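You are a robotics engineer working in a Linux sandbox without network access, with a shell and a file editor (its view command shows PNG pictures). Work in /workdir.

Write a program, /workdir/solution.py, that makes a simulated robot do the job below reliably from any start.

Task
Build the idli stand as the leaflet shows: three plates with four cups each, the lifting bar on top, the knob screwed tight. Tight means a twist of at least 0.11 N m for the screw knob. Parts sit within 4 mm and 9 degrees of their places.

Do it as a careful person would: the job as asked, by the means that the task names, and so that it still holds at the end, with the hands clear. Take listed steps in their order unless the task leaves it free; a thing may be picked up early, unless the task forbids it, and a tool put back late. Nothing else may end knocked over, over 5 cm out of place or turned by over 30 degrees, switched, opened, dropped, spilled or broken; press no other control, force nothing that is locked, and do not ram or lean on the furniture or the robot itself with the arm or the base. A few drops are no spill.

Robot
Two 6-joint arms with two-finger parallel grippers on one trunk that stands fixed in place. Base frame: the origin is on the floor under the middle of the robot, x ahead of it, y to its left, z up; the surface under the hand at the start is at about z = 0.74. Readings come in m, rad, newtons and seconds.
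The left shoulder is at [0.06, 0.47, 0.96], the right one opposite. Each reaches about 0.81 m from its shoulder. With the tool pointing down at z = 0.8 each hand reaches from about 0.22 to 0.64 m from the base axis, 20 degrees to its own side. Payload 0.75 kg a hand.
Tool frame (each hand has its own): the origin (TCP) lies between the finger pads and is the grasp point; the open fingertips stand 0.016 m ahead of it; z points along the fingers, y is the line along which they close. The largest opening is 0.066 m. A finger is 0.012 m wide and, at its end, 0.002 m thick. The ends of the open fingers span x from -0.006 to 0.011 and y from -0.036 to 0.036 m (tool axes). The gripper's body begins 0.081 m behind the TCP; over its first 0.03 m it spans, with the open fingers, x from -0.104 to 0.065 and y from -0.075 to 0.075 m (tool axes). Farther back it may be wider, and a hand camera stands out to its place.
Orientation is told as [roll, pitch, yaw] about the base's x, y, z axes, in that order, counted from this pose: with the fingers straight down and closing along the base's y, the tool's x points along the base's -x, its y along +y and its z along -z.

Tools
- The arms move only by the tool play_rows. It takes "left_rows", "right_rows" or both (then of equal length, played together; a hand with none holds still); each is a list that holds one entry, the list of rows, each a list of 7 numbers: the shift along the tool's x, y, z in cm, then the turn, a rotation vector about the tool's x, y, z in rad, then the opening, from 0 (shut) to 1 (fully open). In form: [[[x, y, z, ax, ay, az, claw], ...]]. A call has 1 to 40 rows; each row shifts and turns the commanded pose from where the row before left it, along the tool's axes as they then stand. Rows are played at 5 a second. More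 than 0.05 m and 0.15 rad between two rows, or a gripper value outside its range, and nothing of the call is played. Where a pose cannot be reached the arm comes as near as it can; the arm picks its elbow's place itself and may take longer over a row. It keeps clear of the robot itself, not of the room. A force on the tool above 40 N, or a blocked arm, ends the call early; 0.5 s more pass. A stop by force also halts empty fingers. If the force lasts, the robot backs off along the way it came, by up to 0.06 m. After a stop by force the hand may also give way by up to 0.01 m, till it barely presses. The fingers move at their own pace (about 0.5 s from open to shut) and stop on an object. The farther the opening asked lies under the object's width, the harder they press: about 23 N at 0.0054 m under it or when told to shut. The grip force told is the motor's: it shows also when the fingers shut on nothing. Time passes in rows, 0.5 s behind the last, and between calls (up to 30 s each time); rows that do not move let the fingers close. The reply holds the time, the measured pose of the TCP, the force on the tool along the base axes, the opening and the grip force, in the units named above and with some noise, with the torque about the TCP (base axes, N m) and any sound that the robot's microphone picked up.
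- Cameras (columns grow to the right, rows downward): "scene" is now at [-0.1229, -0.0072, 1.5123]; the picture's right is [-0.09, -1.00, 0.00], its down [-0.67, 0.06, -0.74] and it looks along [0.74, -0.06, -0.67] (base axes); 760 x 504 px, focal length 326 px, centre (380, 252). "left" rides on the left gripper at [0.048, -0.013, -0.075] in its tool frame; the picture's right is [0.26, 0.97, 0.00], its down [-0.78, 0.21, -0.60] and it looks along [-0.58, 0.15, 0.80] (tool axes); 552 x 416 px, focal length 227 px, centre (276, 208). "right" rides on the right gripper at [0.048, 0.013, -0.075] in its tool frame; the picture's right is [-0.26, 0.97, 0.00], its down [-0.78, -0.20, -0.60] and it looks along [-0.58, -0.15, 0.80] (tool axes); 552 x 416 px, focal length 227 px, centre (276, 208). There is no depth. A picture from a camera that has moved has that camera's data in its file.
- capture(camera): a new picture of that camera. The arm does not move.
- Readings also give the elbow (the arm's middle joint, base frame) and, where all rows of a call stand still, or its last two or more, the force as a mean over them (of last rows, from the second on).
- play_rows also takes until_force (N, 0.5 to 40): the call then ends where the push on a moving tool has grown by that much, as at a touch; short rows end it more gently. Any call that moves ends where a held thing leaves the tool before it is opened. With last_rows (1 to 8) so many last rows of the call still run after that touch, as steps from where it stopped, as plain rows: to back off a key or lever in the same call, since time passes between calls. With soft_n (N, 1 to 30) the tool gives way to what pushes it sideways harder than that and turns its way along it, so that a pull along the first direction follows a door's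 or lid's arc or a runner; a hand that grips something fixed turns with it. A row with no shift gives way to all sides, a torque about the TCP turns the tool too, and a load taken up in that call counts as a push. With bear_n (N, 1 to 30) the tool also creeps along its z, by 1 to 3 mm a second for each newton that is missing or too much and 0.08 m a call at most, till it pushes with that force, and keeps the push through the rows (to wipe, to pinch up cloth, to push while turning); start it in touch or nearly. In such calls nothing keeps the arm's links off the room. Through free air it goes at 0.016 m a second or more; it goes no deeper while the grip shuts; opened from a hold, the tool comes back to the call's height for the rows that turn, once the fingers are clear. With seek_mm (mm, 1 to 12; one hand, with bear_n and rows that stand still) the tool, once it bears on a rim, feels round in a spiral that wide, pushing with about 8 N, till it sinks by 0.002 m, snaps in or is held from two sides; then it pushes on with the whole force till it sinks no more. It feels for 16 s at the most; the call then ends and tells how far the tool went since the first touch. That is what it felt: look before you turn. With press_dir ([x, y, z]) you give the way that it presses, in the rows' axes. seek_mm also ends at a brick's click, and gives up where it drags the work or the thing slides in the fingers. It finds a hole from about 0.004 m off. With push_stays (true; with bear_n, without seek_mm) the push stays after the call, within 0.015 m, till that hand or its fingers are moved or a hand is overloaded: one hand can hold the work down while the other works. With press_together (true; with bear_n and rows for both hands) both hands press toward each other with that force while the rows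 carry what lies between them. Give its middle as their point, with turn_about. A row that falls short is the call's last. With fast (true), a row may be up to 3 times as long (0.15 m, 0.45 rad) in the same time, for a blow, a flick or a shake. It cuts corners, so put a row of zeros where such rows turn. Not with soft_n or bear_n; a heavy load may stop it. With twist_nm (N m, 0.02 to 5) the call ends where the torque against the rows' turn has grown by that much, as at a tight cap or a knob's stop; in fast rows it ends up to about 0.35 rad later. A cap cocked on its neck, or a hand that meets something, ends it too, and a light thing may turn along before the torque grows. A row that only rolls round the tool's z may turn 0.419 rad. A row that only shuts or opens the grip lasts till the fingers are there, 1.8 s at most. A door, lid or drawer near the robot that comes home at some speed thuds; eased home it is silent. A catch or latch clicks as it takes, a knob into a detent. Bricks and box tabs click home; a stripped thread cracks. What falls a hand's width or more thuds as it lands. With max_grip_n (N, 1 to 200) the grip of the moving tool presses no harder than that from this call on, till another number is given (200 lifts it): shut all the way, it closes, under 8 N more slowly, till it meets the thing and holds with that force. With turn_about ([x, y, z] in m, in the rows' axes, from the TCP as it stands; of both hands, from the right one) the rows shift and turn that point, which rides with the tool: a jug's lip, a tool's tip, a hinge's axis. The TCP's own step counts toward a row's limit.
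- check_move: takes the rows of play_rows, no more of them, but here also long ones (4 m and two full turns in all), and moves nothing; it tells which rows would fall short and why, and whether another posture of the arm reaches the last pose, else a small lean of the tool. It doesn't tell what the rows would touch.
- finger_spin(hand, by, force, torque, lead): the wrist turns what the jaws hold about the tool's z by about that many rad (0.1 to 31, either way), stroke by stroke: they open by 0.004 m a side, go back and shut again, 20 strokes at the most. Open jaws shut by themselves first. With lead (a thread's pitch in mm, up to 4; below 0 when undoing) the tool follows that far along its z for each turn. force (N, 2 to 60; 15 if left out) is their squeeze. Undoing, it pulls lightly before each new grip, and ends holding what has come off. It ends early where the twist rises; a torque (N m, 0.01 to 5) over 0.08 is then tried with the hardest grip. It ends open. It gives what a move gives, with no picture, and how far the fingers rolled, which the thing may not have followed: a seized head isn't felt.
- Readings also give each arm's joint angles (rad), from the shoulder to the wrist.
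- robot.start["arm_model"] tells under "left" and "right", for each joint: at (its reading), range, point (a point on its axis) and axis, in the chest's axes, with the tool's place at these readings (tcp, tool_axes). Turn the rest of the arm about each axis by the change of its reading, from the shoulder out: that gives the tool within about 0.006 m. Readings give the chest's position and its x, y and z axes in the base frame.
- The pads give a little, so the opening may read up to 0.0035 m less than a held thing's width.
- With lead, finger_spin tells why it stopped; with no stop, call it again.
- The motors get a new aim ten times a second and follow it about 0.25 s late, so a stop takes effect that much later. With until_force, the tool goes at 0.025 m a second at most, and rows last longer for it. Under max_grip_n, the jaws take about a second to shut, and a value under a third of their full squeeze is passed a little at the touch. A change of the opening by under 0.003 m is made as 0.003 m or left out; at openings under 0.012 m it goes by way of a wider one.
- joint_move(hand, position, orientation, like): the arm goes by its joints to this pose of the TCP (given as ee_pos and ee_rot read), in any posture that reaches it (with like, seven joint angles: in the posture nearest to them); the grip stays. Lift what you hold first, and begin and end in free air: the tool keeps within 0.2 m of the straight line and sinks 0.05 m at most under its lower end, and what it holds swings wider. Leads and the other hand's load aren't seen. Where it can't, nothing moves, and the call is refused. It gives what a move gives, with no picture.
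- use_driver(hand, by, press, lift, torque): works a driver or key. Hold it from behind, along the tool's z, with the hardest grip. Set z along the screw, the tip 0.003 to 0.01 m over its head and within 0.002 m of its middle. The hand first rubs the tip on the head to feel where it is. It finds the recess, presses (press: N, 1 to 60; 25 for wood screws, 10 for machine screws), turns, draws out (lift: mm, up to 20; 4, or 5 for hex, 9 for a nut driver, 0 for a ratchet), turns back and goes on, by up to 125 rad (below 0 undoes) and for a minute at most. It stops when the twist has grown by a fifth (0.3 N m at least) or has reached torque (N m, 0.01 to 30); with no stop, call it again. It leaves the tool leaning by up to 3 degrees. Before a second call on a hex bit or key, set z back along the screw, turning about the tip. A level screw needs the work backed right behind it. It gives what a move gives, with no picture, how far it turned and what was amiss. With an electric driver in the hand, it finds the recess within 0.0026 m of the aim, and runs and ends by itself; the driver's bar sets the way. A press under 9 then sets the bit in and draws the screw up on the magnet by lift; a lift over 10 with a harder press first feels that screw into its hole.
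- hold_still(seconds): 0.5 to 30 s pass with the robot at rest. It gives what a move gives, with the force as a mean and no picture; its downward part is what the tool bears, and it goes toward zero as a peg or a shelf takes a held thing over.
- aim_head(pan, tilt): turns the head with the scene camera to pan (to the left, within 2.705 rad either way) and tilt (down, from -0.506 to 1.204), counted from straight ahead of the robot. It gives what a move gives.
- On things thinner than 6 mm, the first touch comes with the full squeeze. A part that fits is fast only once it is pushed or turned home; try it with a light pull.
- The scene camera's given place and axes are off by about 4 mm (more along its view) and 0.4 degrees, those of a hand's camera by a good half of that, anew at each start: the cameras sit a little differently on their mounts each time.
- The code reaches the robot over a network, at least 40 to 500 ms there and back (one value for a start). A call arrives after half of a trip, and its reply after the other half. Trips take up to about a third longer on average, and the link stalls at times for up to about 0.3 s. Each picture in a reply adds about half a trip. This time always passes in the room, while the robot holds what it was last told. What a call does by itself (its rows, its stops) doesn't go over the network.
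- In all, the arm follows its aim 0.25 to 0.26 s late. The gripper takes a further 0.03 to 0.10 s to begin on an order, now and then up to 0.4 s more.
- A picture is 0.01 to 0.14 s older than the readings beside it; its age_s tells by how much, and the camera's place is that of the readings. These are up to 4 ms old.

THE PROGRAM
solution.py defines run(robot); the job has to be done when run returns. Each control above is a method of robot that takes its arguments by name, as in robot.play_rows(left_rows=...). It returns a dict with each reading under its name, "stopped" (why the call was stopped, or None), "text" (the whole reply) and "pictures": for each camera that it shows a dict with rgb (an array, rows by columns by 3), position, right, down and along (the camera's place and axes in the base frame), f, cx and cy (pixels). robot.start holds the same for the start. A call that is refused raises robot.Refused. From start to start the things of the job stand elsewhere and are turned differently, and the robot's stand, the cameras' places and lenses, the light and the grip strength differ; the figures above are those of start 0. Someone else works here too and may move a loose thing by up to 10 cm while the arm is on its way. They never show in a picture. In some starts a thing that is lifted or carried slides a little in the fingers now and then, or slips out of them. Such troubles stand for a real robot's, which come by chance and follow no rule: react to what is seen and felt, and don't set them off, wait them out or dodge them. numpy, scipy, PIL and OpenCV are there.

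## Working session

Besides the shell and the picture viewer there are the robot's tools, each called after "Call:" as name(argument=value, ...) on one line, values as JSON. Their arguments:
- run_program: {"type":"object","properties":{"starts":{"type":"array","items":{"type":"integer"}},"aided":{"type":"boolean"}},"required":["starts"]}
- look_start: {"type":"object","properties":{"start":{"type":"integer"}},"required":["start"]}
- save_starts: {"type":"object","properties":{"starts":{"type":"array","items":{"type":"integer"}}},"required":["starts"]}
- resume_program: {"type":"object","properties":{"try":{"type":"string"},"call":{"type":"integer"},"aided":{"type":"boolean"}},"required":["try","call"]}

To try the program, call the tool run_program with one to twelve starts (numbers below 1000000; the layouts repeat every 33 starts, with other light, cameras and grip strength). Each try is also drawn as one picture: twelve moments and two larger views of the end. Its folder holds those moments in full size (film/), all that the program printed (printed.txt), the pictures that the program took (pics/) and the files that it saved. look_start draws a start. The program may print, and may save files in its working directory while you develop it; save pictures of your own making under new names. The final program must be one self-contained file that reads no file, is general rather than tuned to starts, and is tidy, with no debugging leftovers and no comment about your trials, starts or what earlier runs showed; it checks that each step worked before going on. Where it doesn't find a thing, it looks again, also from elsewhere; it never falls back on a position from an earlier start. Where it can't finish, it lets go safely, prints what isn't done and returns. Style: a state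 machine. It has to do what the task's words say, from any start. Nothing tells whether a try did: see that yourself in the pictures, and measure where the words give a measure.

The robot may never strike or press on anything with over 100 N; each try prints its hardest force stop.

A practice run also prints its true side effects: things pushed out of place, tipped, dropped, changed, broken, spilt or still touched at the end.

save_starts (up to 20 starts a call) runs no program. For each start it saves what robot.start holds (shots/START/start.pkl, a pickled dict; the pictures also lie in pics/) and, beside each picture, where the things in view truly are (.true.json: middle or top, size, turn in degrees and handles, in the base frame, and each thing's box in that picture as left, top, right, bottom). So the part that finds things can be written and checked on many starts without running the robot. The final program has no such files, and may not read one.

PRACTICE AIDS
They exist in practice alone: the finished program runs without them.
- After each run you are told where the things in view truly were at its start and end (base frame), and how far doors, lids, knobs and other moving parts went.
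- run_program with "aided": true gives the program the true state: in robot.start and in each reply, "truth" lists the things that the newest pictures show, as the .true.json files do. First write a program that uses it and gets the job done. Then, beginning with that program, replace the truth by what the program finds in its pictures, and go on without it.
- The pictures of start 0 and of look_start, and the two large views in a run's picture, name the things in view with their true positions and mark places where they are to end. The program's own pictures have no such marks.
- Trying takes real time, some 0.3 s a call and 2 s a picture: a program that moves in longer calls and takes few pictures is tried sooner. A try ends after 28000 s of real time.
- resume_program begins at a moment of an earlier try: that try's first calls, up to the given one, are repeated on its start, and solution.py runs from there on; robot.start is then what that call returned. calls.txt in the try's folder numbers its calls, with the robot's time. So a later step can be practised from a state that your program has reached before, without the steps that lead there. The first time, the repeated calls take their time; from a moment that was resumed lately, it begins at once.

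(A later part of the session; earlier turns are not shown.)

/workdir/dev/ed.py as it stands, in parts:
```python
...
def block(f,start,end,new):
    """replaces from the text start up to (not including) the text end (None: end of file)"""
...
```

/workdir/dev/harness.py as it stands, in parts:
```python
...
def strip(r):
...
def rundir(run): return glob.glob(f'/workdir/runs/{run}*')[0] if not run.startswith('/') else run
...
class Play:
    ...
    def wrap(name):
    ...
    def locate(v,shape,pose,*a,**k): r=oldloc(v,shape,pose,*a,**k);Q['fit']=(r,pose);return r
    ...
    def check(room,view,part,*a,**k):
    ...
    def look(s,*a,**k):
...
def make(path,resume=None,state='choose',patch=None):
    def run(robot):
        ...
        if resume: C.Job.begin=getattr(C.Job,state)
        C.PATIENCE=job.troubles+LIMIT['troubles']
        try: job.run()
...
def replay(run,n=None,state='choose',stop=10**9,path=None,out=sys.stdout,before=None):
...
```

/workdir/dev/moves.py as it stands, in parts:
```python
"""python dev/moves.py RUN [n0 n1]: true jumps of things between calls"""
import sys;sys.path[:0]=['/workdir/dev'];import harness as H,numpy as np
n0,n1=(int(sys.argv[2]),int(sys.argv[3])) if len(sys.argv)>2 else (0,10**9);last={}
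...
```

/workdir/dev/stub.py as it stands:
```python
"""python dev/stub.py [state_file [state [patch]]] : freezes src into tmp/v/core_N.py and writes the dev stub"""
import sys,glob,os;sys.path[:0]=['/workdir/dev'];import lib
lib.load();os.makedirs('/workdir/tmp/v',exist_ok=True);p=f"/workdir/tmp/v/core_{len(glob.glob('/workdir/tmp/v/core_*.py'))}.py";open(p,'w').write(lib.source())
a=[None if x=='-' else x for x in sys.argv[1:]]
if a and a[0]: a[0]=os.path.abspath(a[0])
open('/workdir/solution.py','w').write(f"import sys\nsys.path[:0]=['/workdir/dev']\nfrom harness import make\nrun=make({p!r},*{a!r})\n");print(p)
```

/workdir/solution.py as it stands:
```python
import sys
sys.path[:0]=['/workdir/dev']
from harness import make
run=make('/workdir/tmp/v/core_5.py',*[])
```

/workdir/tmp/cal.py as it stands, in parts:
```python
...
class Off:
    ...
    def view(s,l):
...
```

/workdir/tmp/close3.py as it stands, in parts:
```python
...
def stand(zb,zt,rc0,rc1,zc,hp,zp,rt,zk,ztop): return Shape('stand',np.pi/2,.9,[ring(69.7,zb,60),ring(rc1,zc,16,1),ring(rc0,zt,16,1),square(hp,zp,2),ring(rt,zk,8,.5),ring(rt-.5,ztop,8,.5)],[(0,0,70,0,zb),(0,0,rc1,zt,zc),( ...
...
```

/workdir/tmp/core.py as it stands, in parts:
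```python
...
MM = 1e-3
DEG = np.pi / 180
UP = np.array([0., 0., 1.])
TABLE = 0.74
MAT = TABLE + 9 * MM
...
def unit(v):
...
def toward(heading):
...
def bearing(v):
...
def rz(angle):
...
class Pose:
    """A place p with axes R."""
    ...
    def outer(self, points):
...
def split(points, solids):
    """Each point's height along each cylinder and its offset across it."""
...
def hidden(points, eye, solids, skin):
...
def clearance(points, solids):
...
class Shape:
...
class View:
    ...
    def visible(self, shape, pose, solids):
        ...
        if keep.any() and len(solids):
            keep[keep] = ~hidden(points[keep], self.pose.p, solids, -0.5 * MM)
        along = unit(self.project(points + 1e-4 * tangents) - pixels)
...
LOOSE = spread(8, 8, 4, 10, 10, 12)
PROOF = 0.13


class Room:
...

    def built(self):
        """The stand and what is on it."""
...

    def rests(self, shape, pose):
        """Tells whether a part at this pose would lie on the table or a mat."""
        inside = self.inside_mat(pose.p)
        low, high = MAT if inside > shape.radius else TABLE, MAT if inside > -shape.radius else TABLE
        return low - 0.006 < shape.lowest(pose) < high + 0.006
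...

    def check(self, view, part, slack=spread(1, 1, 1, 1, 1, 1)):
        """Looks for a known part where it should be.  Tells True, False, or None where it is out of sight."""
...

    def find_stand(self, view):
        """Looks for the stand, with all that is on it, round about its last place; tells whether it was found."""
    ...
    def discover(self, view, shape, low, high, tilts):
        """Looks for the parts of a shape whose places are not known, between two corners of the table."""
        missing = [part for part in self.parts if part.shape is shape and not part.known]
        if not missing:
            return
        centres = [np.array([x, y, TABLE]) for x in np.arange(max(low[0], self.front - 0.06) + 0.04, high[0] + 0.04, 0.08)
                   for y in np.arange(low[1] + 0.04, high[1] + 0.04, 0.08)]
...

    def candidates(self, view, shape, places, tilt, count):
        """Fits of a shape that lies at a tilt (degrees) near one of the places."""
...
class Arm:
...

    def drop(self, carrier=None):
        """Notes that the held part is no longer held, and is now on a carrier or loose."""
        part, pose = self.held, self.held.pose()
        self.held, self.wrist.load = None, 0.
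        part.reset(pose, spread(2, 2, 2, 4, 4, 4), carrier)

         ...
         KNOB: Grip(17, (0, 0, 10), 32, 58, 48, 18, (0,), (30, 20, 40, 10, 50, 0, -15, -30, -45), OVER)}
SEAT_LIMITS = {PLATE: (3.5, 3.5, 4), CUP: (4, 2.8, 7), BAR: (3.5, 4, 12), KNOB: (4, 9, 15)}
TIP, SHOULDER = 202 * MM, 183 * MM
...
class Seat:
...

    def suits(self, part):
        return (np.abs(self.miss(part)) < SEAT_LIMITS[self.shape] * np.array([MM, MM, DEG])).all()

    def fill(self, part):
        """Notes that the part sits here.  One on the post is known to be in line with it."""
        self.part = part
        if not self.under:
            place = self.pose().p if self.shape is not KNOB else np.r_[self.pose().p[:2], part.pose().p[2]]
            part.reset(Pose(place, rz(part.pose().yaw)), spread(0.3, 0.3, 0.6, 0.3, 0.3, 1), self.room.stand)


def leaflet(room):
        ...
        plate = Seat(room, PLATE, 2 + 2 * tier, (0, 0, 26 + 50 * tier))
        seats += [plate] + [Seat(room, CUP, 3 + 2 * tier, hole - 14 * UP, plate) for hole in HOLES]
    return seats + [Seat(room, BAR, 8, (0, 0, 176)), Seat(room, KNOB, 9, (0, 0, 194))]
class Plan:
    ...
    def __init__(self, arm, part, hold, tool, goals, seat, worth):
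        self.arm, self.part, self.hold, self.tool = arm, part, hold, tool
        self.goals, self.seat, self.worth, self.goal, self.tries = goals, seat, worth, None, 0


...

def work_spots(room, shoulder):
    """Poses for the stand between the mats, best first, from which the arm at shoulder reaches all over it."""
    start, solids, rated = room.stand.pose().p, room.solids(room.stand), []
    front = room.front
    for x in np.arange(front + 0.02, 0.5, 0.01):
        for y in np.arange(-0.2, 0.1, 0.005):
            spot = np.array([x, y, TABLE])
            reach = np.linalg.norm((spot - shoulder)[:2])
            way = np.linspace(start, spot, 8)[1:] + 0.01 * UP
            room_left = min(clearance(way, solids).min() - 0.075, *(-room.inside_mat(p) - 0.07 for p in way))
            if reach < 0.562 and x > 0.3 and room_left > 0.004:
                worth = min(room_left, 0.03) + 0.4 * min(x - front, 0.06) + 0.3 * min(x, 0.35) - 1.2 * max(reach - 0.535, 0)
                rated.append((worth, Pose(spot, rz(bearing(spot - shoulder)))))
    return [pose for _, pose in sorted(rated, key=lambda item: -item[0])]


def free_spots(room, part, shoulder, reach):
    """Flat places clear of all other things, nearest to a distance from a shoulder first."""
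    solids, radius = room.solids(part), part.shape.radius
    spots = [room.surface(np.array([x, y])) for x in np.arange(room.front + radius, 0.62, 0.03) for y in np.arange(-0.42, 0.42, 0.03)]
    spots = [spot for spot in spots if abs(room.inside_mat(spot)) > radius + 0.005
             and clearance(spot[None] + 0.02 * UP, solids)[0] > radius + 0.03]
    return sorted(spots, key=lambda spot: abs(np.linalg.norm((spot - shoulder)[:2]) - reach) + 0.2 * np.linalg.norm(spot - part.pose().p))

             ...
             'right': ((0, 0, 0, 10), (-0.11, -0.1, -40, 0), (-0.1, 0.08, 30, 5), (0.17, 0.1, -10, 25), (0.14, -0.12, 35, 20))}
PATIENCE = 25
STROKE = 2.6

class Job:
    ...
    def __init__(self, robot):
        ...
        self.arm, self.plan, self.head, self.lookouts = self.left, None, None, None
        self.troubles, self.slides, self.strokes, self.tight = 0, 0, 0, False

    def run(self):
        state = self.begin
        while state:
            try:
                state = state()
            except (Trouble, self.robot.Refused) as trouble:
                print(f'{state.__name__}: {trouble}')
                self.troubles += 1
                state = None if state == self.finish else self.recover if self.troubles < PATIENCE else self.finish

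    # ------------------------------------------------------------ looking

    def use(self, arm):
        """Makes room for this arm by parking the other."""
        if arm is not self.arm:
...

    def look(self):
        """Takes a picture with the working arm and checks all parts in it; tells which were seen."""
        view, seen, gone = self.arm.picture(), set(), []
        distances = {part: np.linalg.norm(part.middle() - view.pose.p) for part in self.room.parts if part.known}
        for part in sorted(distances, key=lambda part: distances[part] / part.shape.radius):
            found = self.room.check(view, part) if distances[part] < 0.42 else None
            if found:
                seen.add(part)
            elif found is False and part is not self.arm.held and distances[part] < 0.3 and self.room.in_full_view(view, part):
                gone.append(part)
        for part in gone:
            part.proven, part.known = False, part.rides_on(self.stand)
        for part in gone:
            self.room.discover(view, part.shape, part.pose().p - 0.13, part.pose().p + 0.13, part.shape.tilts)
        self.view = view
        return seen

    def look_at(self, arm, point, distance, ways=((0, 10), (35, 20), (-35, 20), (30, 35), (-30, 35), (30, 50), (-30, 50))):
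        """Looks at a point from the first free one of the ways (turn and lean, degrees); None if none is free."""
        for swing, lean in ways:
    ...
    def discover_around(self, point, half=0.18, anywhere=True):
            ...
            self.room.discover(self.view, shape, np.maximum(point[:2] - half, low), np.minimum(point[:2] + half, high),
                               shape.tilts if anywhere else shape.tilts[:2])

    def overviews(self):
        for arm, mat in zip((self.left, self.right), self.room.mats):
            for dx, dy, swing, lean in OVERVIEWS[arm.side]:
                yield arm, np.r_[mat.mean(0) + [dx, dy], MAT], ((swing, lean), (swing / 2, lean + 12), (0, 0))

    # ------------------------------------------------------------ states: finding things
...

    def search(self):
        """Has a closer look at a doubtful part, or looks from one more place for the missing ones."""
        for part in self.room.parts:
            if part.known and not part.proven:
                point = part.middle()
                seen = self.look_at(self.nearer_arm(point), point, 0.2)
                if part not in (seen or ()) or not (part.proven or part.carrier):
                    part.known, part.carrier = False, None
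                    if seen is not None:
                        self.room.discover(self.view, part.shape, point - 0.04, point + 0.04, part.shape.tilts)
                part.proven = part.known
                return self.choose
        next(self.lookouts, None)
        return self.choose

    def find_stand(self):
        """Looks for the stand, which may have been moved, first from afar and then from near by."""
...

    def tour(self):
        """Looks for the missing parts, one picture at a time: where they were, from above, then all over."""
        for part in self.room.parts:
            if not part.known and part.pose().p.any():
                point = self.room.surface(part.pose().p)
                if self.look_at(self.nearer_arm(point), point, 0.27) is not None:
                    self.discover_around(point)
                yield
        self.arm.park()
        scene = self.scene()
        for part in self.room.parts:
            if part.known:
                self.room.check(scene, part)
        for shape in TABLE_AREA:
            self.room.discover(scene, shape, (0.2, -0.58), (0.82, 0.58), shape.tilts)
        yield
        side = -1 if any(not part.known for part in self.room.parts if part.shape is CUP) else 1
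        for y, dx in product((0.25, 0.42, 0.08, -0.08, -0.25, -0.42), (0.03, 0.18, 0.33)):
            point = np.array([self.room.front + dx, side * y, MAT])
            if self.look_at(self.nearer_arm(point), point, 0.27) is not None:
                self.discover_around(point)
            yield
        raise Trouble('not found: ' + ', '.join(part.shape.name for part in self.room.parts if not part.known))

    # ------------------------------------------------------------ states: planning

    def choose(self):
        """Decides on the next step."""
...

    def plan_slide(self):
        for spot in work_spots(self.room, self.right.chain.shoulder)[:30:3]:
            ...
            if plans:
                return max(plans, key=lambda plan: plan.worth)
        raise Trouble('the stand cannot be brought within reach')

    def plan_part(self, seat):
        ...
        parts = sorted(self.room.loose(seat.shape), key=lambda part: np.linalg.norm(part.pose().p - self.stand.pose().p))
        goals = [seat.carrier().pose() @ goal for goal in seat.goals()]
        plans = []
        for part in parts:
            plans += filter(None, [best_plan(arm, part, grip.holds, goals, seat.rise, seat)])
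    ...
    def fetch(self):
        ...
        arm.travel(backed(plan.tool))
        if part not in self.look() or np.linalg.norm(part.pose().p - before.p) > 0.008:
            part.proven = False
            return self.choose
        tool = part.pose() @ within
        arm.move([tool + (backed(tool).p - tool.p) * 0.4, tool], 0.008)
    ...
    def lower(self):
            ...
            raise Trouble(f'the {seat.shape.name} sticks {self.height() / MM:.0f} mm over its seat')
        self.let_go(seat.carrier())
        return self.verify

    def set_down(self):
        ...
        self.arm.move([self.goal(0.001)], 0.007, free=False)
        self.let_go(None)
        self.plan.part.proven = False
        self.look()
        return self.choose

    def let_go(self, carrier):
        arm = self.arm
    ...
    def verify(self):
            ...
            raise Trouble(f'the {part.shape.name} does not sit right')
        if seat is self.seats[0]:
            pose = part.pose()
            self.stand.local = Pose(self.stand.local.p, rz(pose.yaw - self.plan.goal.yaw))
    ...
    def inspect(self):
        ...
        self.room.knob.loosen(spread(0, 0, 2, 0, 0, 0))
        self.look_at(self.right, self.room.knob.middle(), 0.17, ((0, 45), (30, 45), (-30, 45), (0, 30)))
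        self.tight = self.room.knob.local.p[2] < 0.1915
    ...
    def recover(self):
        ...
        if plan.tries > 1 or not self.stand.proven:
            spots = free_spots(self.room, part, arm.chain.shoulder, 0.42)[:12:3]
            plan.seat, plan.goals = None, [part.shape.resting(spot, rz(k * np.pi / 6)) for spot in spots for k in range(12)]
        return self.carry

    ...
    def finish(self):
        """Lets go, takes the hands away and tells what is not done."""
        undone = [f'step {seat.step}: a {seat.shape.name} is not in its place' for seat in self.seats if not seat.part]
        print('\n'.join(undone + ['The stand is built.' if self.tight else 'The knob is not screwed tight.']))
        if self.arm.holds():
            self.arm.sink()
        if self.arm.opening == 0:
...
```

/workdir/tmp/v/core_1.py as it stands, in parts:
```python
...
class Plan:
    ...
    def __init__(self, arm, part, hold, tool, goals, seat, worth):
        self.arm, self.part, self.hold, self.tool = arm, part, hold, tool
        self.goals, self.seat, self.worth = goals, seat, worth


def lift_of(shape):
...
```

```bash
cd /workdir
cat > tmp/e2.py <<'EOF'
import sys;sys.path[:0]=['/workdir/dev'];from ed import *
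sub('c',"keep[keep] = ~hidden(points[keep], self.pose.p, solids, -0.5 * MM)","keep[keep] = ~hidden(points[keep] + 0.004 * unit(self.pose.p - points[keep]), self.pose.p, solids, -0.3 * MM)")
sub('e',"PROOF = 0.13\n","SNUG = spread(0.7, 0.7, 0.4, 1.2, 1.2, 3)\nPROOF = 0.13\n")
block('e',"    def check(self","    def find_stand",'''    def check(self, view, part):
        """Looks for a known part where it should be.  Tells True if it is seen, False if it is clearly not there."""
        shape, solids = part.shape, self.solids(part)
        share = view.visible(shape, part.pose(), solids)[4]
        if share < 0.25:
            return None
        fit = view.locate(shape, part.pose(), 2 * part.doubt(view.camera) + spread(1, 1, 1, 1, 1, 1), solids)
        if fit.quality > shape.sure and fit.share > 0.2 and self.accept(part, fit, view):
            return True
        return False if fit.quality < 0.55 * shape.sure * min(share / 0.6, 1) else None

''')
sub('e','''    def rests(self, shape, pose):
        """Tells whether a part at this pose would lie on the table or a mat."""
        inside = self.inside_mat(pose.p)
''','''    def deck(self):
        """The middle of the top plate's upper face, or of that of the stand's foot."""
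        return max((part.pose().p for part in self.built() if part.shape in (STAND, PLATE)), key=lambda p: p[2]) + 0.003 * UP

    def over_stand(self, point):
        return self.stand.known and np.linalg.norm((point - self.stand.pose().p)[:2]) < 0.085

    def rests(self, shape, pose):
        """Tells whether a part at this pose would lie on the table, a mat or the stand."""
        if shape is not STAND and self.over_stand(pose.p):
            return shape.lowest(pose) > self.deck()[2] - 0.022
        inside = self.inside_mat(pose.p)
''')
sub('e','''        missing = [part for part in self.parts if part.shape is shape and not part.known]
        if not missing:
            return
''','''        missing = self.missing(shape)
        if not missing:
            return
''')
sub('e','''    def built(self):''','''    def missing(self, shape):
        return [part for part in self.parts if part.shape is shape and not part.known]

    def built(self):''')
sub('e','''    def candidates(self''','''    def discover_on_stand(self, view, shape, seats):
        """Looks for a missing part that has fallen into one of the seats (poses), or lies astray on the stand."""
        solids, deck = self.solids(), self.deck()
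        poses = [shape.resting(deck + rise * UP, R) for rise in (-0.01, 0, 0.012) for tilt in (25, *shape.tilts) for R in shape.attitudes(tilt)]
        fits = [(view.locate(shape, seat, SNUG, solids), 1.3) for seat in seats]
        fits += [(view.locate(shape, seat + 0.008 * UP, LOOSE, solids), 1) for seat in seats]
        fits += [(view.refine(shape, pose, LOOSE / 4, solids), 1) for pose in view.scan(shape, poses, 0.07, 20)]
        for fit, _ in sorted(fits, key=lambda item: -item[0].evidence * item[1]):
            middle = fit.pose.outer(shape.height / 2 * UP)
            alone = all(np.linalg.norm(part.middle() - middle) > 0.018 for part in self.parts if part.known and part.shape is shape)
            if fit.quality > shape.sure + 0.06 and fit.share > 0.4 and alone and self.rests(shape, fit.pose):
                part = self.missing(shape)[0]
                part.carrier, part.known, part.proven = None, True, True
                return part.reset(fit.pose, SNUG)

    def candidates(self''')
# plan
sub('g',"hole - 14 * UP","hole - 14.5 * UP")
sub('g','''    def suits(self, part):
        return (np.abs(self.miss(part)) < SEAT_LIMITS[self.shape] * np.array([MM, MM, DEG])).all()
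''','''    def suits(self, part):
        askew = abs(wrap(part.pose().yaw - self.pose().yaw, np.pi / 2)) if self.shape.period else 0
        return (np.abs([*self.miss(part), askew]) < SEAT_LIMITS[self.shape] * np.array([MM, MM, DEG, DEG])).all()
''')
sub('g',"SEAT_LIMITS = {PLATE: (3.5, 3.5, 4), CUP: (4, 2.8, 7), BAR: (3.5, 4, 12), KNOB: (4, 9, 15)}","SEAT_LIMITS = {PLATE: (3.5, 3.5, 4, 20), CUP: (3.5, 2.8, 7, 1), BAR: (3.5, 4, 12, 20), KNOB: (4, 9, 15, 1)}")
sub('g','''        self.part = part
        if not self.under:
''','''        self.part = part
        if self.under:
            part.reset(self.pose(), SNUG, self.carrier())
        else:
''')
sub('g','''        self.goals, self.seat, self.worth, self.goal, self.tries = goals, seat, worth, None, 0
''','''        self.goals, self.seat, self.worth = goals, seat, worth
        self.origin, self.goal, self.tries = part.pose(), None, 0
''')
block('g',"def work_spots","def free_spots",'''def work_spots(room, shoulder):
    """Poses for the stand between the mats, best first, from which the arm at shoulder reaches all over it."""
    def room_on(way):
        return np.minimum(clearance(way + 0.01 * UP, solids) - 0.075, [-room.inside_mat(p) - 0.07 for p in way])

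    start, solids, spots = room.stand.pose().p, room.solids(*room.built()), []
    for x, y in product(np.arange(max(room.front + 0.02, 0.3), 0.5, 0.01), np.arange(-0.2, 0.1, 0.005)):
        spot = np.array([x, y, TABLE])
        reach = np.linalg.norm((spot - shoulder)[:2])
        if 0.45 < reach < 0.56:
            rooms = room_on(np.linspace(start, spot, 8))
            if rooms[-1] > 0.004 and rooms.min() > min(rooms[0] - 0.001, 0.002):
                worth = (min(rooms[-1], 0.03) + min(rooms.min(), 0.01) + 0.4 * min(x - room.front, 0.06) + 0.3 * min(x, 0.35)
                         - 1.2 * max(reach - 0.535, 0.48 - reach, 0))
                spots.append((worth, Pose(spot, rz(bearing(spot - shoulder)))))
    return [pose for _, pose in sorted(spots, key=lambda item: -item[0])]


''')
sub('g',"and clearance(spot[None] + 0.02 * UP, solids)[0] > radius + 0.03]","and clearance(spot[None] + 0.02 * UP, solids)[0] > radius + 0.03\n             and np.linalg.norm(spot - room.stand.pose().p) > radius + 0.13]")
# job
block('h',"    def run(self):","    # ------------------------------------------------------------ looking",'''    def run(self):
        state = self.begin
        while state:
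            self.steps += 1
            if self.steps > MOST_STEPS or self.troubles > MOST_TROUBLES:
                state = self.finish
            try:
                state = state()
            except (Trouble, self.robot.Refused) as trouble:
                print(f'{state.__name__}: {trouble}')
                self.troubles += 1
                state = None if state == self.finish else self.recover

''')
sub('h',"PATIENCE = 25\n","MOST_STEPS, MOST_TROUBLES = 700, 25\n")
sub('h',"        self.troubles, self.slides, self.strokes, self.tight = 0, 0, 0, False\n","        self.steps = self.troubles = self.tours = self.slides = self.strokes = 0\n        self.tight = False\n")
block('h',"    def look(self):","    def look_at(self",'''    def look(self):
        """Takes a picture with the working arm and checks all parts in it; tells which were seen."""
        self.view, seen, gone = self.arm.picture(), set(), set()
        distances = {part: np.linalg.norm(part.middle() - self.view.pose.p) for part in self.room.parts if part.known}
        for part in sorted(distances, key=lambda part: distances[part] / part.shape.radius):
            found = self.room.check(self.view, part) if distances[part] < 0.4 else None
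            if found:
                seen.add(part)
            elif found is False and part is not self.arm.held and distances[part] < 0.28:
                gone.add(part)
        built = set(self.room.built())
        if gone & built and not seen & built:
            self.stand.proven = False
        for part in sorted(gone - built, key=distances.get):
            part.known = False
            self.room.discover(self.view, part.shape, part.pose().p - 0.13, part.pose().p + 0.13, part.shape.tilts)
        return seen

''')
sub('h','''                               shape.tilts if anywhere else shape.tilts[:2])
''','''                               shape.tilts if anywhere else shape.tilts[:2])

    def discover_on_stand(self):
        due = self.due()
        if due and self.stand.known and self.room.missing(due[0].shape):
            self.room.discover_on_stand(self.view, due[0].shape, [seat.pose() for seat in due])
''')
block('h',"    def search(self):","    def find_stand",'''    def search(self):
        """Has a closer look at a doubtful part, or looks from one more place for the missing ones."""
        for part in self.room.parts:
            if part.known and not part.proven:
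                point = part.middle()
                self.look_at(self.nearer_arm(point), point, 0.2)
                if not part.proven:
                    part.known = False
                    self.room.discover(self.view, part.shape, point - 0.04, point + 0.04, part.shape.tilts)
                    part.proven = part.known
                return self.choose
        if not next(self.lookouts, False):
            self.lookouts, self.tours = None, self.tours + 1
        return self.choose

''')
block('h',"    def tour(self):","    # ------------------------------------------------------------ states: planning",'''    def tour(self):
        """Looks for the missing parts, one picture at a time: where they were, on the stand, from above, all over."""
        for part in self.room.parts:
            if not part.known and part.pose().p.any() and not self.room.over_stand(part.pose().p):
                point = self.room.surface(part.pose().p)
                if self.look_at(self.nearer_arm(point), point, 0.27) is not None:
                    self.discover_around(point)
                yield True
        for arm, swing in product((self.right, self.left), (0, 40) if len(self.due()) < 2 or self.seats[0].part else ()):
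            if self.stand.known and self.look_at(arm, self.room.deck(), 0.22, ((swing, 30), (-swing, 35), (swing, 45))) is not None:
                self.discover_on_stand()
                self.discover_around(self.stand.pose().p)
            yield True
        self.arm.park()
        scene = self.scene()
        for shape in TABLE_AREA:
            self.room.discover(scene, shape, (0.2, -0.58), (0.82, 0.58), shape.tilts)
        yield True
        side = -1 if self.room.missing(CUP) else 1
        for y, dx in product((0.25, 0.42, 0.08, -0.08, -0.25, -0.42), (0.03, 0.18, 0.33)):
            point = np.array([self.room.front + dx, side * y, MAT]) + 0.05 * toward(2.4 * self.tours) * (self.tours > 0)
            if self.look_at(self.nearer_arm(point), point, 0.27) is not None:
                self.discover_around(point)
            yield True

''')
block('h',"    def choose(self):","    def plan_slide",'''    def due(self):
        """The empty seats of the first step that is not done."""
        empty = [seat for seat in self.seats if not seat.part]
        return [seat for seat in empty if seat.step == empty[0].step]

    def choose(self):
        """Decides on the next step."""
        if len(self.room.mats) < 2:
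            return self.survey
        if self.stand.known and not self.stand.proven:
            return self.find_stand
        for seat in self.due():
            for part in self.room.loose(seat.shape):
                if part.proven and seat.suits(part):
                    seat.fill(part)
        due, parts = self.due(), self.room.parts
        lacking = not self.stand.known or bool(due) and not self.room.loose(due[0].shape)
        if any(part.known and not part.proven for part in parts) or not all(part.known for part in parts) and self.tours < 1 + 2 * lacking:
            self.lookouts = self.lookouts or self.tour()
            return self.search
        self.lookouts, self.tours = None, 0 if all(part.known for part in parts) else self.tours
        if lacking:
            return self.finish
        if not due:
            return self.inspect if self.tight else self.tighten
        self.plan = None
        if self.slides < 4 and not self.stand_is_handy():
            self.plan = self.plan_slide()
        self.plan = self.plan or self.plan_part(max(due, key=lambda seat: np.linalg.norm(seat.pose().p - self.right.chain.shoulder)))
        return self.fetch

    def stand_is_handy(self):
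        """Tells whether the right hand can work all over the stand; one that is begun is moved only at need."""
        pose, leeway = self.stand.pose(), len(self.room.built()) > 1
        away = (pose.p - self.right.chain.shoulder)[:2]
        square = abs(wrap(pose.yaw - bearing(away), np.pi / 2)) < 14 * DEG
        return 0.44 < np.linalg.norm(away) < 0.566 + 0.012 * leeway and (square or leeway)

''')
sub('h','''                return max(plans, key=lambda plan: plan.worth)
        raise Trouble('the stand cannot be brought within reach')
''','''                return max(plans, key=lambda plan: plan.worth)
        return None
''')
sub('h','''        goals = [seat.carrier().pose() @ goal for goal in seat.goals()]
        plans = []
''','''        parts = [part for part in parts if self.room.over_stand(part.middle())] or parts
        goals, plans = [seat.carrier().pose() @ goal for goal in seat.goals()], []
''')
sub('h','''        if part not in self.look() or np.linalg.norm(part.pose().p - before.p) > 0.008:
            part.proven = False
            return self.choose
''','''        if part not in self.look():
            part.proven = False
            raise Trouble(f'the {part.shape.name} is not where it was')
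        if np.linalg.norm(part.pose().p - before.p) > 0.008:
            raise Trouble(f'the {part.shape.name} has shifted')
''')
sub('h','''        self.let_go(seat.carrier())
        return self.verify
''','''        self.let_go()
        return self.verify
''')
sub('h','''        self.let_go(None)
        self.plan.part.proven = False
''','''        self.let_go()
        self.plan.part.proven = False
''')
sub('h','''        self.let_go(None)
        part.proven = False
''','''        self.let_go()
        part.proven = False
''')
block('h',"    def let_go(self","        if seat is self.seats[0]:\n            pose",'''    def let_go(self):
        self.arm.grip(GRIPS[self.arm.held.shape].narrow)
        self.arm.drop()
        self.arm.move([backed(self.arm.pose())], 0.008)

    def verify(self):
        """Checks that the part sits right; one that does not is loose again."""
        seat, part = self.plan.seat, self.plan.part
        self.stand.loosen(spread(0.5, 0.5, 0, 0, 0, 0.5) if seat.shape is CUP else spread(2, 2, 0, 0, 0, 2))
        part.reset(seat.carrier().pose() @ self.plan.goal, SNUG + spread(0, 0, 3 * (seat.shape is KNOB), 0, 0, 0), seat.carrier())
        seen = part in self.look() or part in (self.look_at(self.arm, part.middle(), 0.17, SIDEWAYS) or ())
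        if not (seen and seat.suits(part)):
            part.reset(part.pose(), LOOSE)
            part.known = seen
            raise Trouble(f'the {part.shape.name} does not sit right')
''')
sub('h',"MOST_STEPS, MOST","SIDEWAYS = ((30, 35), (-30, 35), (0, 45), (30, 50), (-30, 50), (0, 20))\nMOST_STEPS, MOST")
sub('h',"0.17, ((0, 45), (30, 45), (-30, 45), (0, 30)))","0.17, SIDEWAYS)")
sub('f','''    def drop(self, carrier=None):
        """Notes that the held part is no longer held, and is now on a carrier or loose."""''','''    def drop(self):
        """Notes that the held part is no longer held."""''')
sub('f',"part.reset(pose, spread(2, 2, 2, 4, 4, 4), carrier)","part.reset(pose, spread(2, 2, 2, 4, 4, 4))")
sub('h','''            spots = free_spots(self.room, part, arm.chain.shoulder, 0.42)[:12:3]
            plan.seat, plan.goals = None, [part.shape.resting(spot, rz(k * np.pi / 6)) for spot in spots for k in range(12)]
''','''            spots = free_spots(self.room, part, arm.chain.shoulder, 0.42)[:12:3]
            plan.seat, plan.goals = None, [part.shape.resting(spot, rz(k * np.pi / 6)) for spot in spots for k in range(12)]
''')
block('h',"        undone = [","        if self.arm.holds():\n            self.arm.sink",'''        undone = sorted({(seat.step, seat.shape.name) for seat in self.seats if not seat.part})
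        undone = [f'step {step} ({name})' for step, name in undone] + ['screwing the knob tight'] * (not self.tight)
        print('Not done: ' + ', '.join(undone) if undone else 'The stand is built and the knob is tight.')
''')
EOF
python tmp/e2.py && sed -i "s/C.PATIENCE=/C.MOST_TROUBLES=/" dev/harness.py && python dev/stub.py && python dev/moves.py 017_start6 100 420 | cut -c1-150 | head -70
```

```text
/workdir/tmp/v/core_6.py
{'name': 'idli stand', 'centre': [0.577, -0.035, 0.841], 'size': [0.14, 0.14, 0.202], 'yaw': 7.0, 'tilt': 0, 'foot_top_z': [0.74, 0.942]}
104 play_rows idli cup [ 0.497 -0.196  0.819] -90.0 [0.049, 0.049, 0.032] L [0.2684, 0.461, 1.0791] R [0.4942, -0.1933, 0.8435]
106 play_rows idli cup [ 0.413 -0.009  0.816] -84.0 [0.049, 0.049, 0.032] L [0.2683, 0.461, 1.0793] R [0.4096, -0.0068, 0.841]
107 play_rows idli cup [ 0.417 -0.013  0.812] -86.0 [0.049, 0.049, 0.032] L [0.2683, 0.4609, 1.0793] R [0.4138, -0.0101, 0.8373]
110 play_rows idli cup [ 0.417 -0.013  0.79 ] -86.0 [0.049, 0.049, 0.032] L [0.2683, 0.4609, 1.0793] R [0.4133, -0.0105, 0.8147]
112 play_rows idli cup [ 0.42  -0.013  0.788] -86.0 [0.049, 0.049, 0.032] L [0.2683, 0.4609, 1.0793] R [0.4163, -0.0099, 0.8136]
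113 play_rows idli cup [ 0.418 -0.015  0.793] -86.0 [0.049, 0.049, 0.032] L [0.2682, 0.4609, 1.0794] R [0.415, -0.0116, 0.8176]
115 play_rows idli cup [ 0.419 -0.013  0.769] -86.0 [0.049, 0.049, 0.032] L [0.2682, 0.4609, 1.0794] R [0.4154, -0.0097, 0.794]
130 play_rows idli cup [ 0.614 -0.161  0.819] -16.0 [0.049, 0.049, 0.032] L [0.2697, 0.4602, 1.0769] R [0.6127, -0.1598, 0.8426]
132 capture idli cup [ 0.615 -0.16   0.823] -16.0 [0.049, 0.049, 0.032] L None R None
133 play_rows idli cup [ 0.396 -0.023  0.847] 3.0 [0.049, 0.049, 0.032] L [0.2689, 0.4604, 1.0773] R [0.3955, -0.0228, 0.8714]
136 play_rows idli cup [ 0.42  -0.012  0.792] -16.0 [0.049, 0.049, 0.032] L [0.2688, 0.4604, 1.0774] R [0.4191, -0.0109, 0.8173]
141 play_rows idli cup [ 0.423 -0.009  0.792] -17.0 [0.049, 0.049, 0.032] L [0.2686, 0.4605, 1.0776] R [0.4217, -0.0078, 0.8106]
144 play_rows idli cup [ 0.422 -0.007  0.829] -17.0 [0.049, 0.049, 0.032] L [0.2685, 0.4605, 1.0778] R [0.4205, -0.0066, 0.8396]
146 play_rows idli cup [ 0.415 -0.141  0.882] 56.0 [0.049, 0.049, 0.032] L [0.2685, 0.4606, 1.0779] R [0.4128, -0.143, 0.8916]
147 play_rows idli cup [ 0.491 -0.23   0.828] -49.0 [0.049, 0.049, 0.032] L [0.2684, 0.4606, 1.078] R [0.4905, -0.2269, 0.8409]
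149 play_rows idli cup [ 0.493 -0.23   0.765] -49.0 [0.049, 0.049, 0.032] L [0.2684, 0.4606, 1.078] R [0.4928, -0.2266, 0.7784]
157 play_rows idli cup [ 0.494 -0.23   0.819] -49.0 [0.049, 0.049, 0.032] L [0.2683, 0.4606, 1.0782] R [0.4943, -0.2274, 0.8398]
169 play_rows idli cup [ 0.42  -0.009  0.821] 2.0 [0.049, 0.049, 0.032] L [0.2682, 0.4606, 1.0784] R [0.4185, -0.0083, 0.8337]
181 play_rows idli cup [ 0.418 -0.013  0.818] 18.0 [0.049, 0.049, 0.032] L [0.2681, 0.4605, 1.0785] R [0.4181, -0.0127, 0.8232]
183 play_rows idli cup [ 0.385 -0.115  0.855] -11.0 [0.049, 0.049, 0.032] L [0.2681, 0.4605, 1.0785] R [0.3839, -0.1156, 0.8821]
183 play_rows idli cup [ 0.386 -0.115  0.88 ] 92.0 [0.049, 0.049, 0.032] L [0.2681, 0.4605, 1.0785] R [0.3839, -0.1156, 0.8821]
184 play_rows idli cup [ 0.536 -0.23   0.811] -79.0 [0.049, 0.049, 0.032] L [0.2681, 0.4605, 1.0785] R [0.5356, -0.23, 0.8396]
184 play_rows idli cup [ 0.536 -0.23   0.836] 24.0 [0.049, 0.049, 0.032] L [0.2681, 0.4605, 1.0785] R [0.5356, -0.23, 0.8396]
185 play_rows idli cup [ 0.486 -0.233  0.793] -104.0 [0.049, 0.049, 0.032] L [0.2681, 0.4605, 1.0785] R [0.4857, -0.231, 0.8226]
185 play_rows idli cup [ 0.485 -0.232  0.818] -1.0 [0.049, 0.049, 0.032] L [0.2681, 0.4605, 1.0785] R [0.4857, -0.231, 0.8226]
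187 play_rows idli cup [ 0.492 -0.23   0.789] 0.0 [0.049, 0.049, 0.032] L [0.2681, 0.4605, 1.0785] R [0.4928, -0.2277, 0.7933]
198 play_rows idli cup [ 0.491 -0.23   0.842] 0.0 [0.049, 0.049, 0.032] L [0.2681, 0.4605, 1.0786] R [0.4907, -0.2238, 0.8636]
212 play_rows idli cup [ 0.395 -0.283  0.822] -74.0 [0.049, 0.049, 0.032] L [0.2681, 0.4605, 1.0786] R [0.3949, -0.2767, 0.8463]
214 play_rows idli cup [ 0.373 -0.065  0.814] -48.0 [0.049, 0.049, 0.032] L [0.2681, 0.4605, 1.0786] R [0.3702, -0.0599, 0.8395]
216 play_rows idli cup [ 0.373 -0.066  0.79 ] -48.0 [0.049, 0.049, 0.032] L [0.2681, 0.4605, 1.0786] R [0.3701, -0.0606, 0.8151]
219 play_rows idli cup [ 0.375 -0.063  0.77 ] -48.0 [0.049, 0.049, 0.032] L [0.2681, 0.4605, 1.0786] R [0.3722, -0.0583, 0.7953]
230 play_rows idli cup [ 0.575 -0.244  0.823] -146.0 [0.049, 0.049, 0.032] L [0.2681, 0.4605, 1.0786] R [0.576, -0.2495, 0.8433]
232 play_rows idli cup [ 0.426 -0.108  0.816] -113.0 [0.049, 0.049, 0.032] L [0.2681, 0.4605, 1.0786] R [0.4298, -0.1133, 0.8368]
234 play_rows idli cup [ 0.424 -0.108  0.791] -113.0 [0.049, 0.049, 0.032] L [0.2681, 0.4605, 1.0786] R [0.4282, -0.1127, 0.8125]
235 play_rows idli cup [ 0.424 -0.107  0.768] -113.0 [0.049, 0.049, 0.032] L [0.2681, 0.4605, 1.0786] R [0.4283, -0.112, 0.7895]
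244 play_rows idli plate [0.463 0.355 0.843] 169.0 [0.152, 0.152, 0.05] L [0.4642, 0.3604, 0.8646] R [0.2767, -0.4444, 1.0792]
246 play_rows idli plate [ 0.421 -0.062  0.979] 138.0 [0.152, 0.152, 0.05] L [0.4253, -0.0565, 0.9993] R [0.2763, -0.4446, 1.0792]
249 play_rows idli plate [ 0.42  -0.062  0.971] 138.0 [0.152, 0.152, 0.05] L [0.4249, -0.0562, 0.9914] R [0.2761, -0.4446, 1.0793]
251 play_rows idli plate [ 0.423 -0.061  0.968] 139.0 [0.152, 0.152, 0.05] L [0.4277, -0.055, 0.9887] R [0.276, -0.4447, 1.0794]
253 play_rows idli plate [ 0.421 -0.06   0.953] 139.0 [0.152, 0.152, 0.05] L [0.4261, -0.0544, 0.9728] R [0.276, -0.4447, 1.0795]
254 play_rows idli plate [ 0.421 -0.06   0.935] 139.0 [0.152, 0.152, 0.05] L [0.426, -0.0542, 0.9548] R [0.2759, -0.4447, 1.0795]
255 play_rows idli plate [ 0.421 -0.061  0.841] 139.0 [0.152, 0.152, 0.05] L [0.4268, -0.0538, 0.8612] R [0.2758, -0.4448, 1.0796]
276 play_rows idli cup [ 0.469 -0.056  0.863] -100.0 [0.049, 0.049, 0.032] L [0.2689, 0.4602, 1.078] R [0.471, -0.0614, 0.8818]
278 play_rows idli cup [ 0.468 -0.057  0.836] -99.0 [0.049, 0.049, 0.032] L [0.2689, 0.4601, 1.078] R [0.4696, -0.0618, 0.8553]
279 play_rows idli cup [ 0.469 -0.056  0.839] -100.0 [0.049, 0.049, 0.032] L [0.2689, 0.4601, 1.0781] R [0.4713, -0.0603, 0.8586]
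280 play_rows idli cup [ 0.47  -0.056  0.818] -100.0 [0.049, 0.049, 0.032] L [0.2688, 0.4601, 1.078] R [0.4712, -0.0607, 0.8376]
292 play_rows idli cup [ 0.516 -0.336  0.822] 5.0 [0.049, 0.049, 0.032] L [0.2682, 0.4602, 1.0781] R [0.517, -0.3297, 0.8459]
294 play_rows idli cup [ 0.356 -0.034  0.956] 111.0 [0.049, 0.049, 0.032] L [0.2681, 0.4602, 1.0782] R [0.3535, -0.0377, 0.9794]
295 play_rows idli cup [ 0.417 -0.012  0.864] 59.0 [0.049, 0.049, 0.032] L [0.2681, 0.4602, 1.0783] R [0.4138, -0.0099, 0.889]
297 play_rows idli cup [ 0.418 -0.016  0.84 ] 59.0 [0.049, 0.049, 0.032] L [0.2681, 0.4602, 1.0783] R [0.4148, -0.0132, 0.8651]
299 play_rows idli cup [ 0.419 -0.014  0.837] 59.0 [0.049, 0.049, 0.032] L [0.2681, 0.4603, 1.0783] R [0.4151, -0.0116, 0.8616]
301 play_rows idli cup [ 0.417 -0.013  0.84 ] 59.0 [0.049, 0.049, 0.032] L [0.2681, 0.4603, 1.0783] R [0.4139, -0.0106, 0.8651]
321 play_rows idli cup [ 0.668 -0.357  0.822] -116.0 [0.049, 0.049, 0.032] L [0.2674, 0.4595, 1.0757] R [0.6634, -0.3599, 0.8422]
322 capture lifting bar [0.492 0.155 0.755] -90.0 [0.096, 0.023, 0.012] L None R None
323 play_rows idli cup [ 0.415 -0.014  0.88 ] -83.0 [0.049, 0.049, 0.032] L [0.2667, 0.4596, 1.0761] R [0.4133, -0.0202, 0.9014]
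324 play_rows idli cup [ 0.415 -0.013  0.861] -83.0 [0.049, 0.049, 0.032] L [0.2666, 0.4596, 1.0761] R [0.4137, -0.0196, 0.8821]
326 play_rows idli cup [ 0.42  -0.012  0.845] -83.0 [0.049, 0.049, 0.032] L [0.2666, 0.4596, 1.0762] R [0.4183, -0.0177, 0.8661]
331 play_rows idli stand [ 0.423 -0.058  0.842] -41.0 [0.14, 0.14, 0.202] L [0.2664, 0.4596, 1.0764] R [0.4227, -0.0118, 0.8674]
331 play_rows idli cup [ 0.421 -0.01   0.818] 59.0 [0.049, 0.049, 0.032] L [0.2664, 0.4596, 1.0764] R [0.4227, -0.0118, 0.8674]
331 play_rows idli cup [ 0.425 -0.106  0.771] -113.0 [0.049, 0.049, 0.032] L [0.2664, 0.4596, 1.0764] R [0.4227, -0.0118, 0.8674]
331 play_rows idli plate [ 0.423 -0.058  0.843] 138.0 [0.152, 0.152, 0.05] L [0.2664, 0.4596, 1.0764] R [0.4227, -0.0118, 0.8674]
331 play_rows idli cup [ 0.425 -0.005  0.846] -83.0 [0.049, 0.049, 0.032] L [0.2664, 0.4596, 1.0764] R [0.4227, -0.0118, 0.8674]
333 play_rows idli cup [ 0.375 -0.06   0.771] -48.0 [0.049, 0.049, 0.032] L [0.2663, 0.4596, 1.0765] R [0.4238, -0.0106, 0.8675]
334 play_rows idli cup [ 0.374 -0.06   0.768] -48.0 [0.049, 0.049, 0.032] L [0.2663, 0.4597, 1.0765] R [0.4214, -0.0128, 0.8774]
334 play_rows idli cup [ 0.424 -0.006  0.856] -83.0 [0.049, 0.049, 0.032] L [0.2663, 0.4597, 1.0765] R [0.4214, -0.0128, 0.8774]
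336 play_rows idli cup [ 0.416 -0.015  0.847] -69.0 [0.049, 0.049, 0.032] L [0.2663, 0.4597, 1.0766] R [0.4173, -0.0216, 0.868]
339 play_rows idli cup [ 0.417 -0.016  0.865] -69.0 [0.049, 0.049, 0.032] L [0.2666, 0.4599, 1.0767] R [0.4184, -0.0222, 0.8867]
341 play_rows idli cup [ 0.426 -0.259  0.81 ] -56.0 [0.049, 0.049, 0.032] L [0.2665, 0.4599, 1.0768] R [0.4286, -0.2653, 0.8321]
343 play_rows idli cup [ 0.429 -0.259  0.765] -56.0 [0.049, 0.049, 0.032] L [0.2665, 0.4599, 1.0769] R [0.4315, -0.2652, 0.7866]
```

```bash
cd /workdir && cat > tmp/rv.py <<'EOF'
import sys,io;sys.path[:0]=['/workdir/dev'];import harness as H,numpy as np,re
def fix(C,job): job.steps=job.tours=0
for run in('017_start3','017_start6','017_start7'):
    L=open(H.rundir(run)+'/log.txt').read().split('\n')[:700];last=None
    for l in L:
        if 'fetch -> carry' in l: last=int(l.split()[0])
        if 'lower -> verify' in l:
            n=int(l.split()[0]);o=io.StringIO()
            try: H.replay(run,last,'carry',n+1,out=o,before=fix)
            except Exception as e: print('ERR',repr(e))
            print(run,*[x[:150] for x in o.getvalue().split('\n') if x.strip().startswith(str(n+1))][:2],sep='\n')
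EOF
timeout 500 python tmp/rv.py 2>&1 | grep -v "^end\|^017" | head -60
```

```text
  94    282    look l S0:58/5.7 P1:67/2.6 c11?:47 c9?:45/1.4 c6?:32
  94    282 verify -> choose cpu 0.9 miss 0.0 0.0mm 0.0deg
 108    327    look r S0:78/1.9 P1:80 B4:65 C11:71/1.2 C6:62/1.7 c8?:14
 108    327 verify -> choose cpu 0.7 miss 0.0 0.0mm 0.0deg
  77    204    look l s0?:41/1.8 P1:69/1.8 c7?:52/1.4 C17:65 C6:71/2.2 c10?:45 c8?:17
  77    204 verify -> choose cpu 0.8 miss 0.0 0.0mm 0.0deg
  94    246    look r S0:77 P1:83 C6:81/2.8 k5?:22
  94    246 verify -> choose cpu 0.4 miss 0.0 0.0mm 0.0deg
 118    305    look r S0:75 P1:77 C7:61 c6?:53/3.9 c8?:45/1.9 c17?:33
 118    305 verify -> choose cpu 0.6 miss 0.0 -0.0mm 0.0deg
 206    554    look r P1:78 B4:68 C17:79/3.2 C7:62 C6:76/2.4
 206    554 verify -> choose cpu 0.6 miss 0.0 0.0mm 0.0deg
 222    595    look r S0:75 P1:80 C8:65/3.1 C17:60/1.8 c6?:46
 222    595 verify -> choose cpu 0.5 miss 0.0 0.0mm 0.0deg
 238    638    look r S0:71/1.3 P1:69 C10:72/2.1 C6:79 B4:47 C8:80/2.2
 238    638 verify -> choose cpu 0.6 miss 0.0 0.0mm 0.0deg
choose: no way to bring a cup to its place
 258    691    look l P2:76
 258    691 verify -> choose cpu 0.3 miss 0.0 0.0mm 0.0deg
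 305    818    look r P2:81 c9?:51/3.1 C17:69/3.8 C8:60/3.6 c15?:48/1.5
verify: the cup does not sit right
 367    984    look r P2:60/1.8 S0:48/2.9 B4:63 C13:58/7.9 c9?:0/3.3 C15:84/2.1 K5:59
 367    984 verify RAISED Trouble('the cup does not sit right')
 148    421    look l S0:57/2.3 P1:68 C8:59 c9?:52 c7?:36 c11?:25 c6?:10/1.9 c17?:47
 148    421 verify -> choose cpu 1.0 miss 0.0 0.0mm 0.0deg
 164    464    look r S0:74/2.3 P1:82 C8:63 C7:72/1.6 c9?:13 c6?:50/1.9 c13?:35
 164    464 verify -> choose cpu 0.8 miss 0.0 0.0mm 0.0deg
 186    529    look r P1:77 C7:70/3.5 C8:63/3.6 k5?:35/3.5
 186    529 verify -> choose cpu 0.4 miss 0.0 0.0mm 0.0deg
```

```bash
cd /workdir && python dev/show.py 017_start6 1.5 118 222 305 305r
```

```text
(no output)
```

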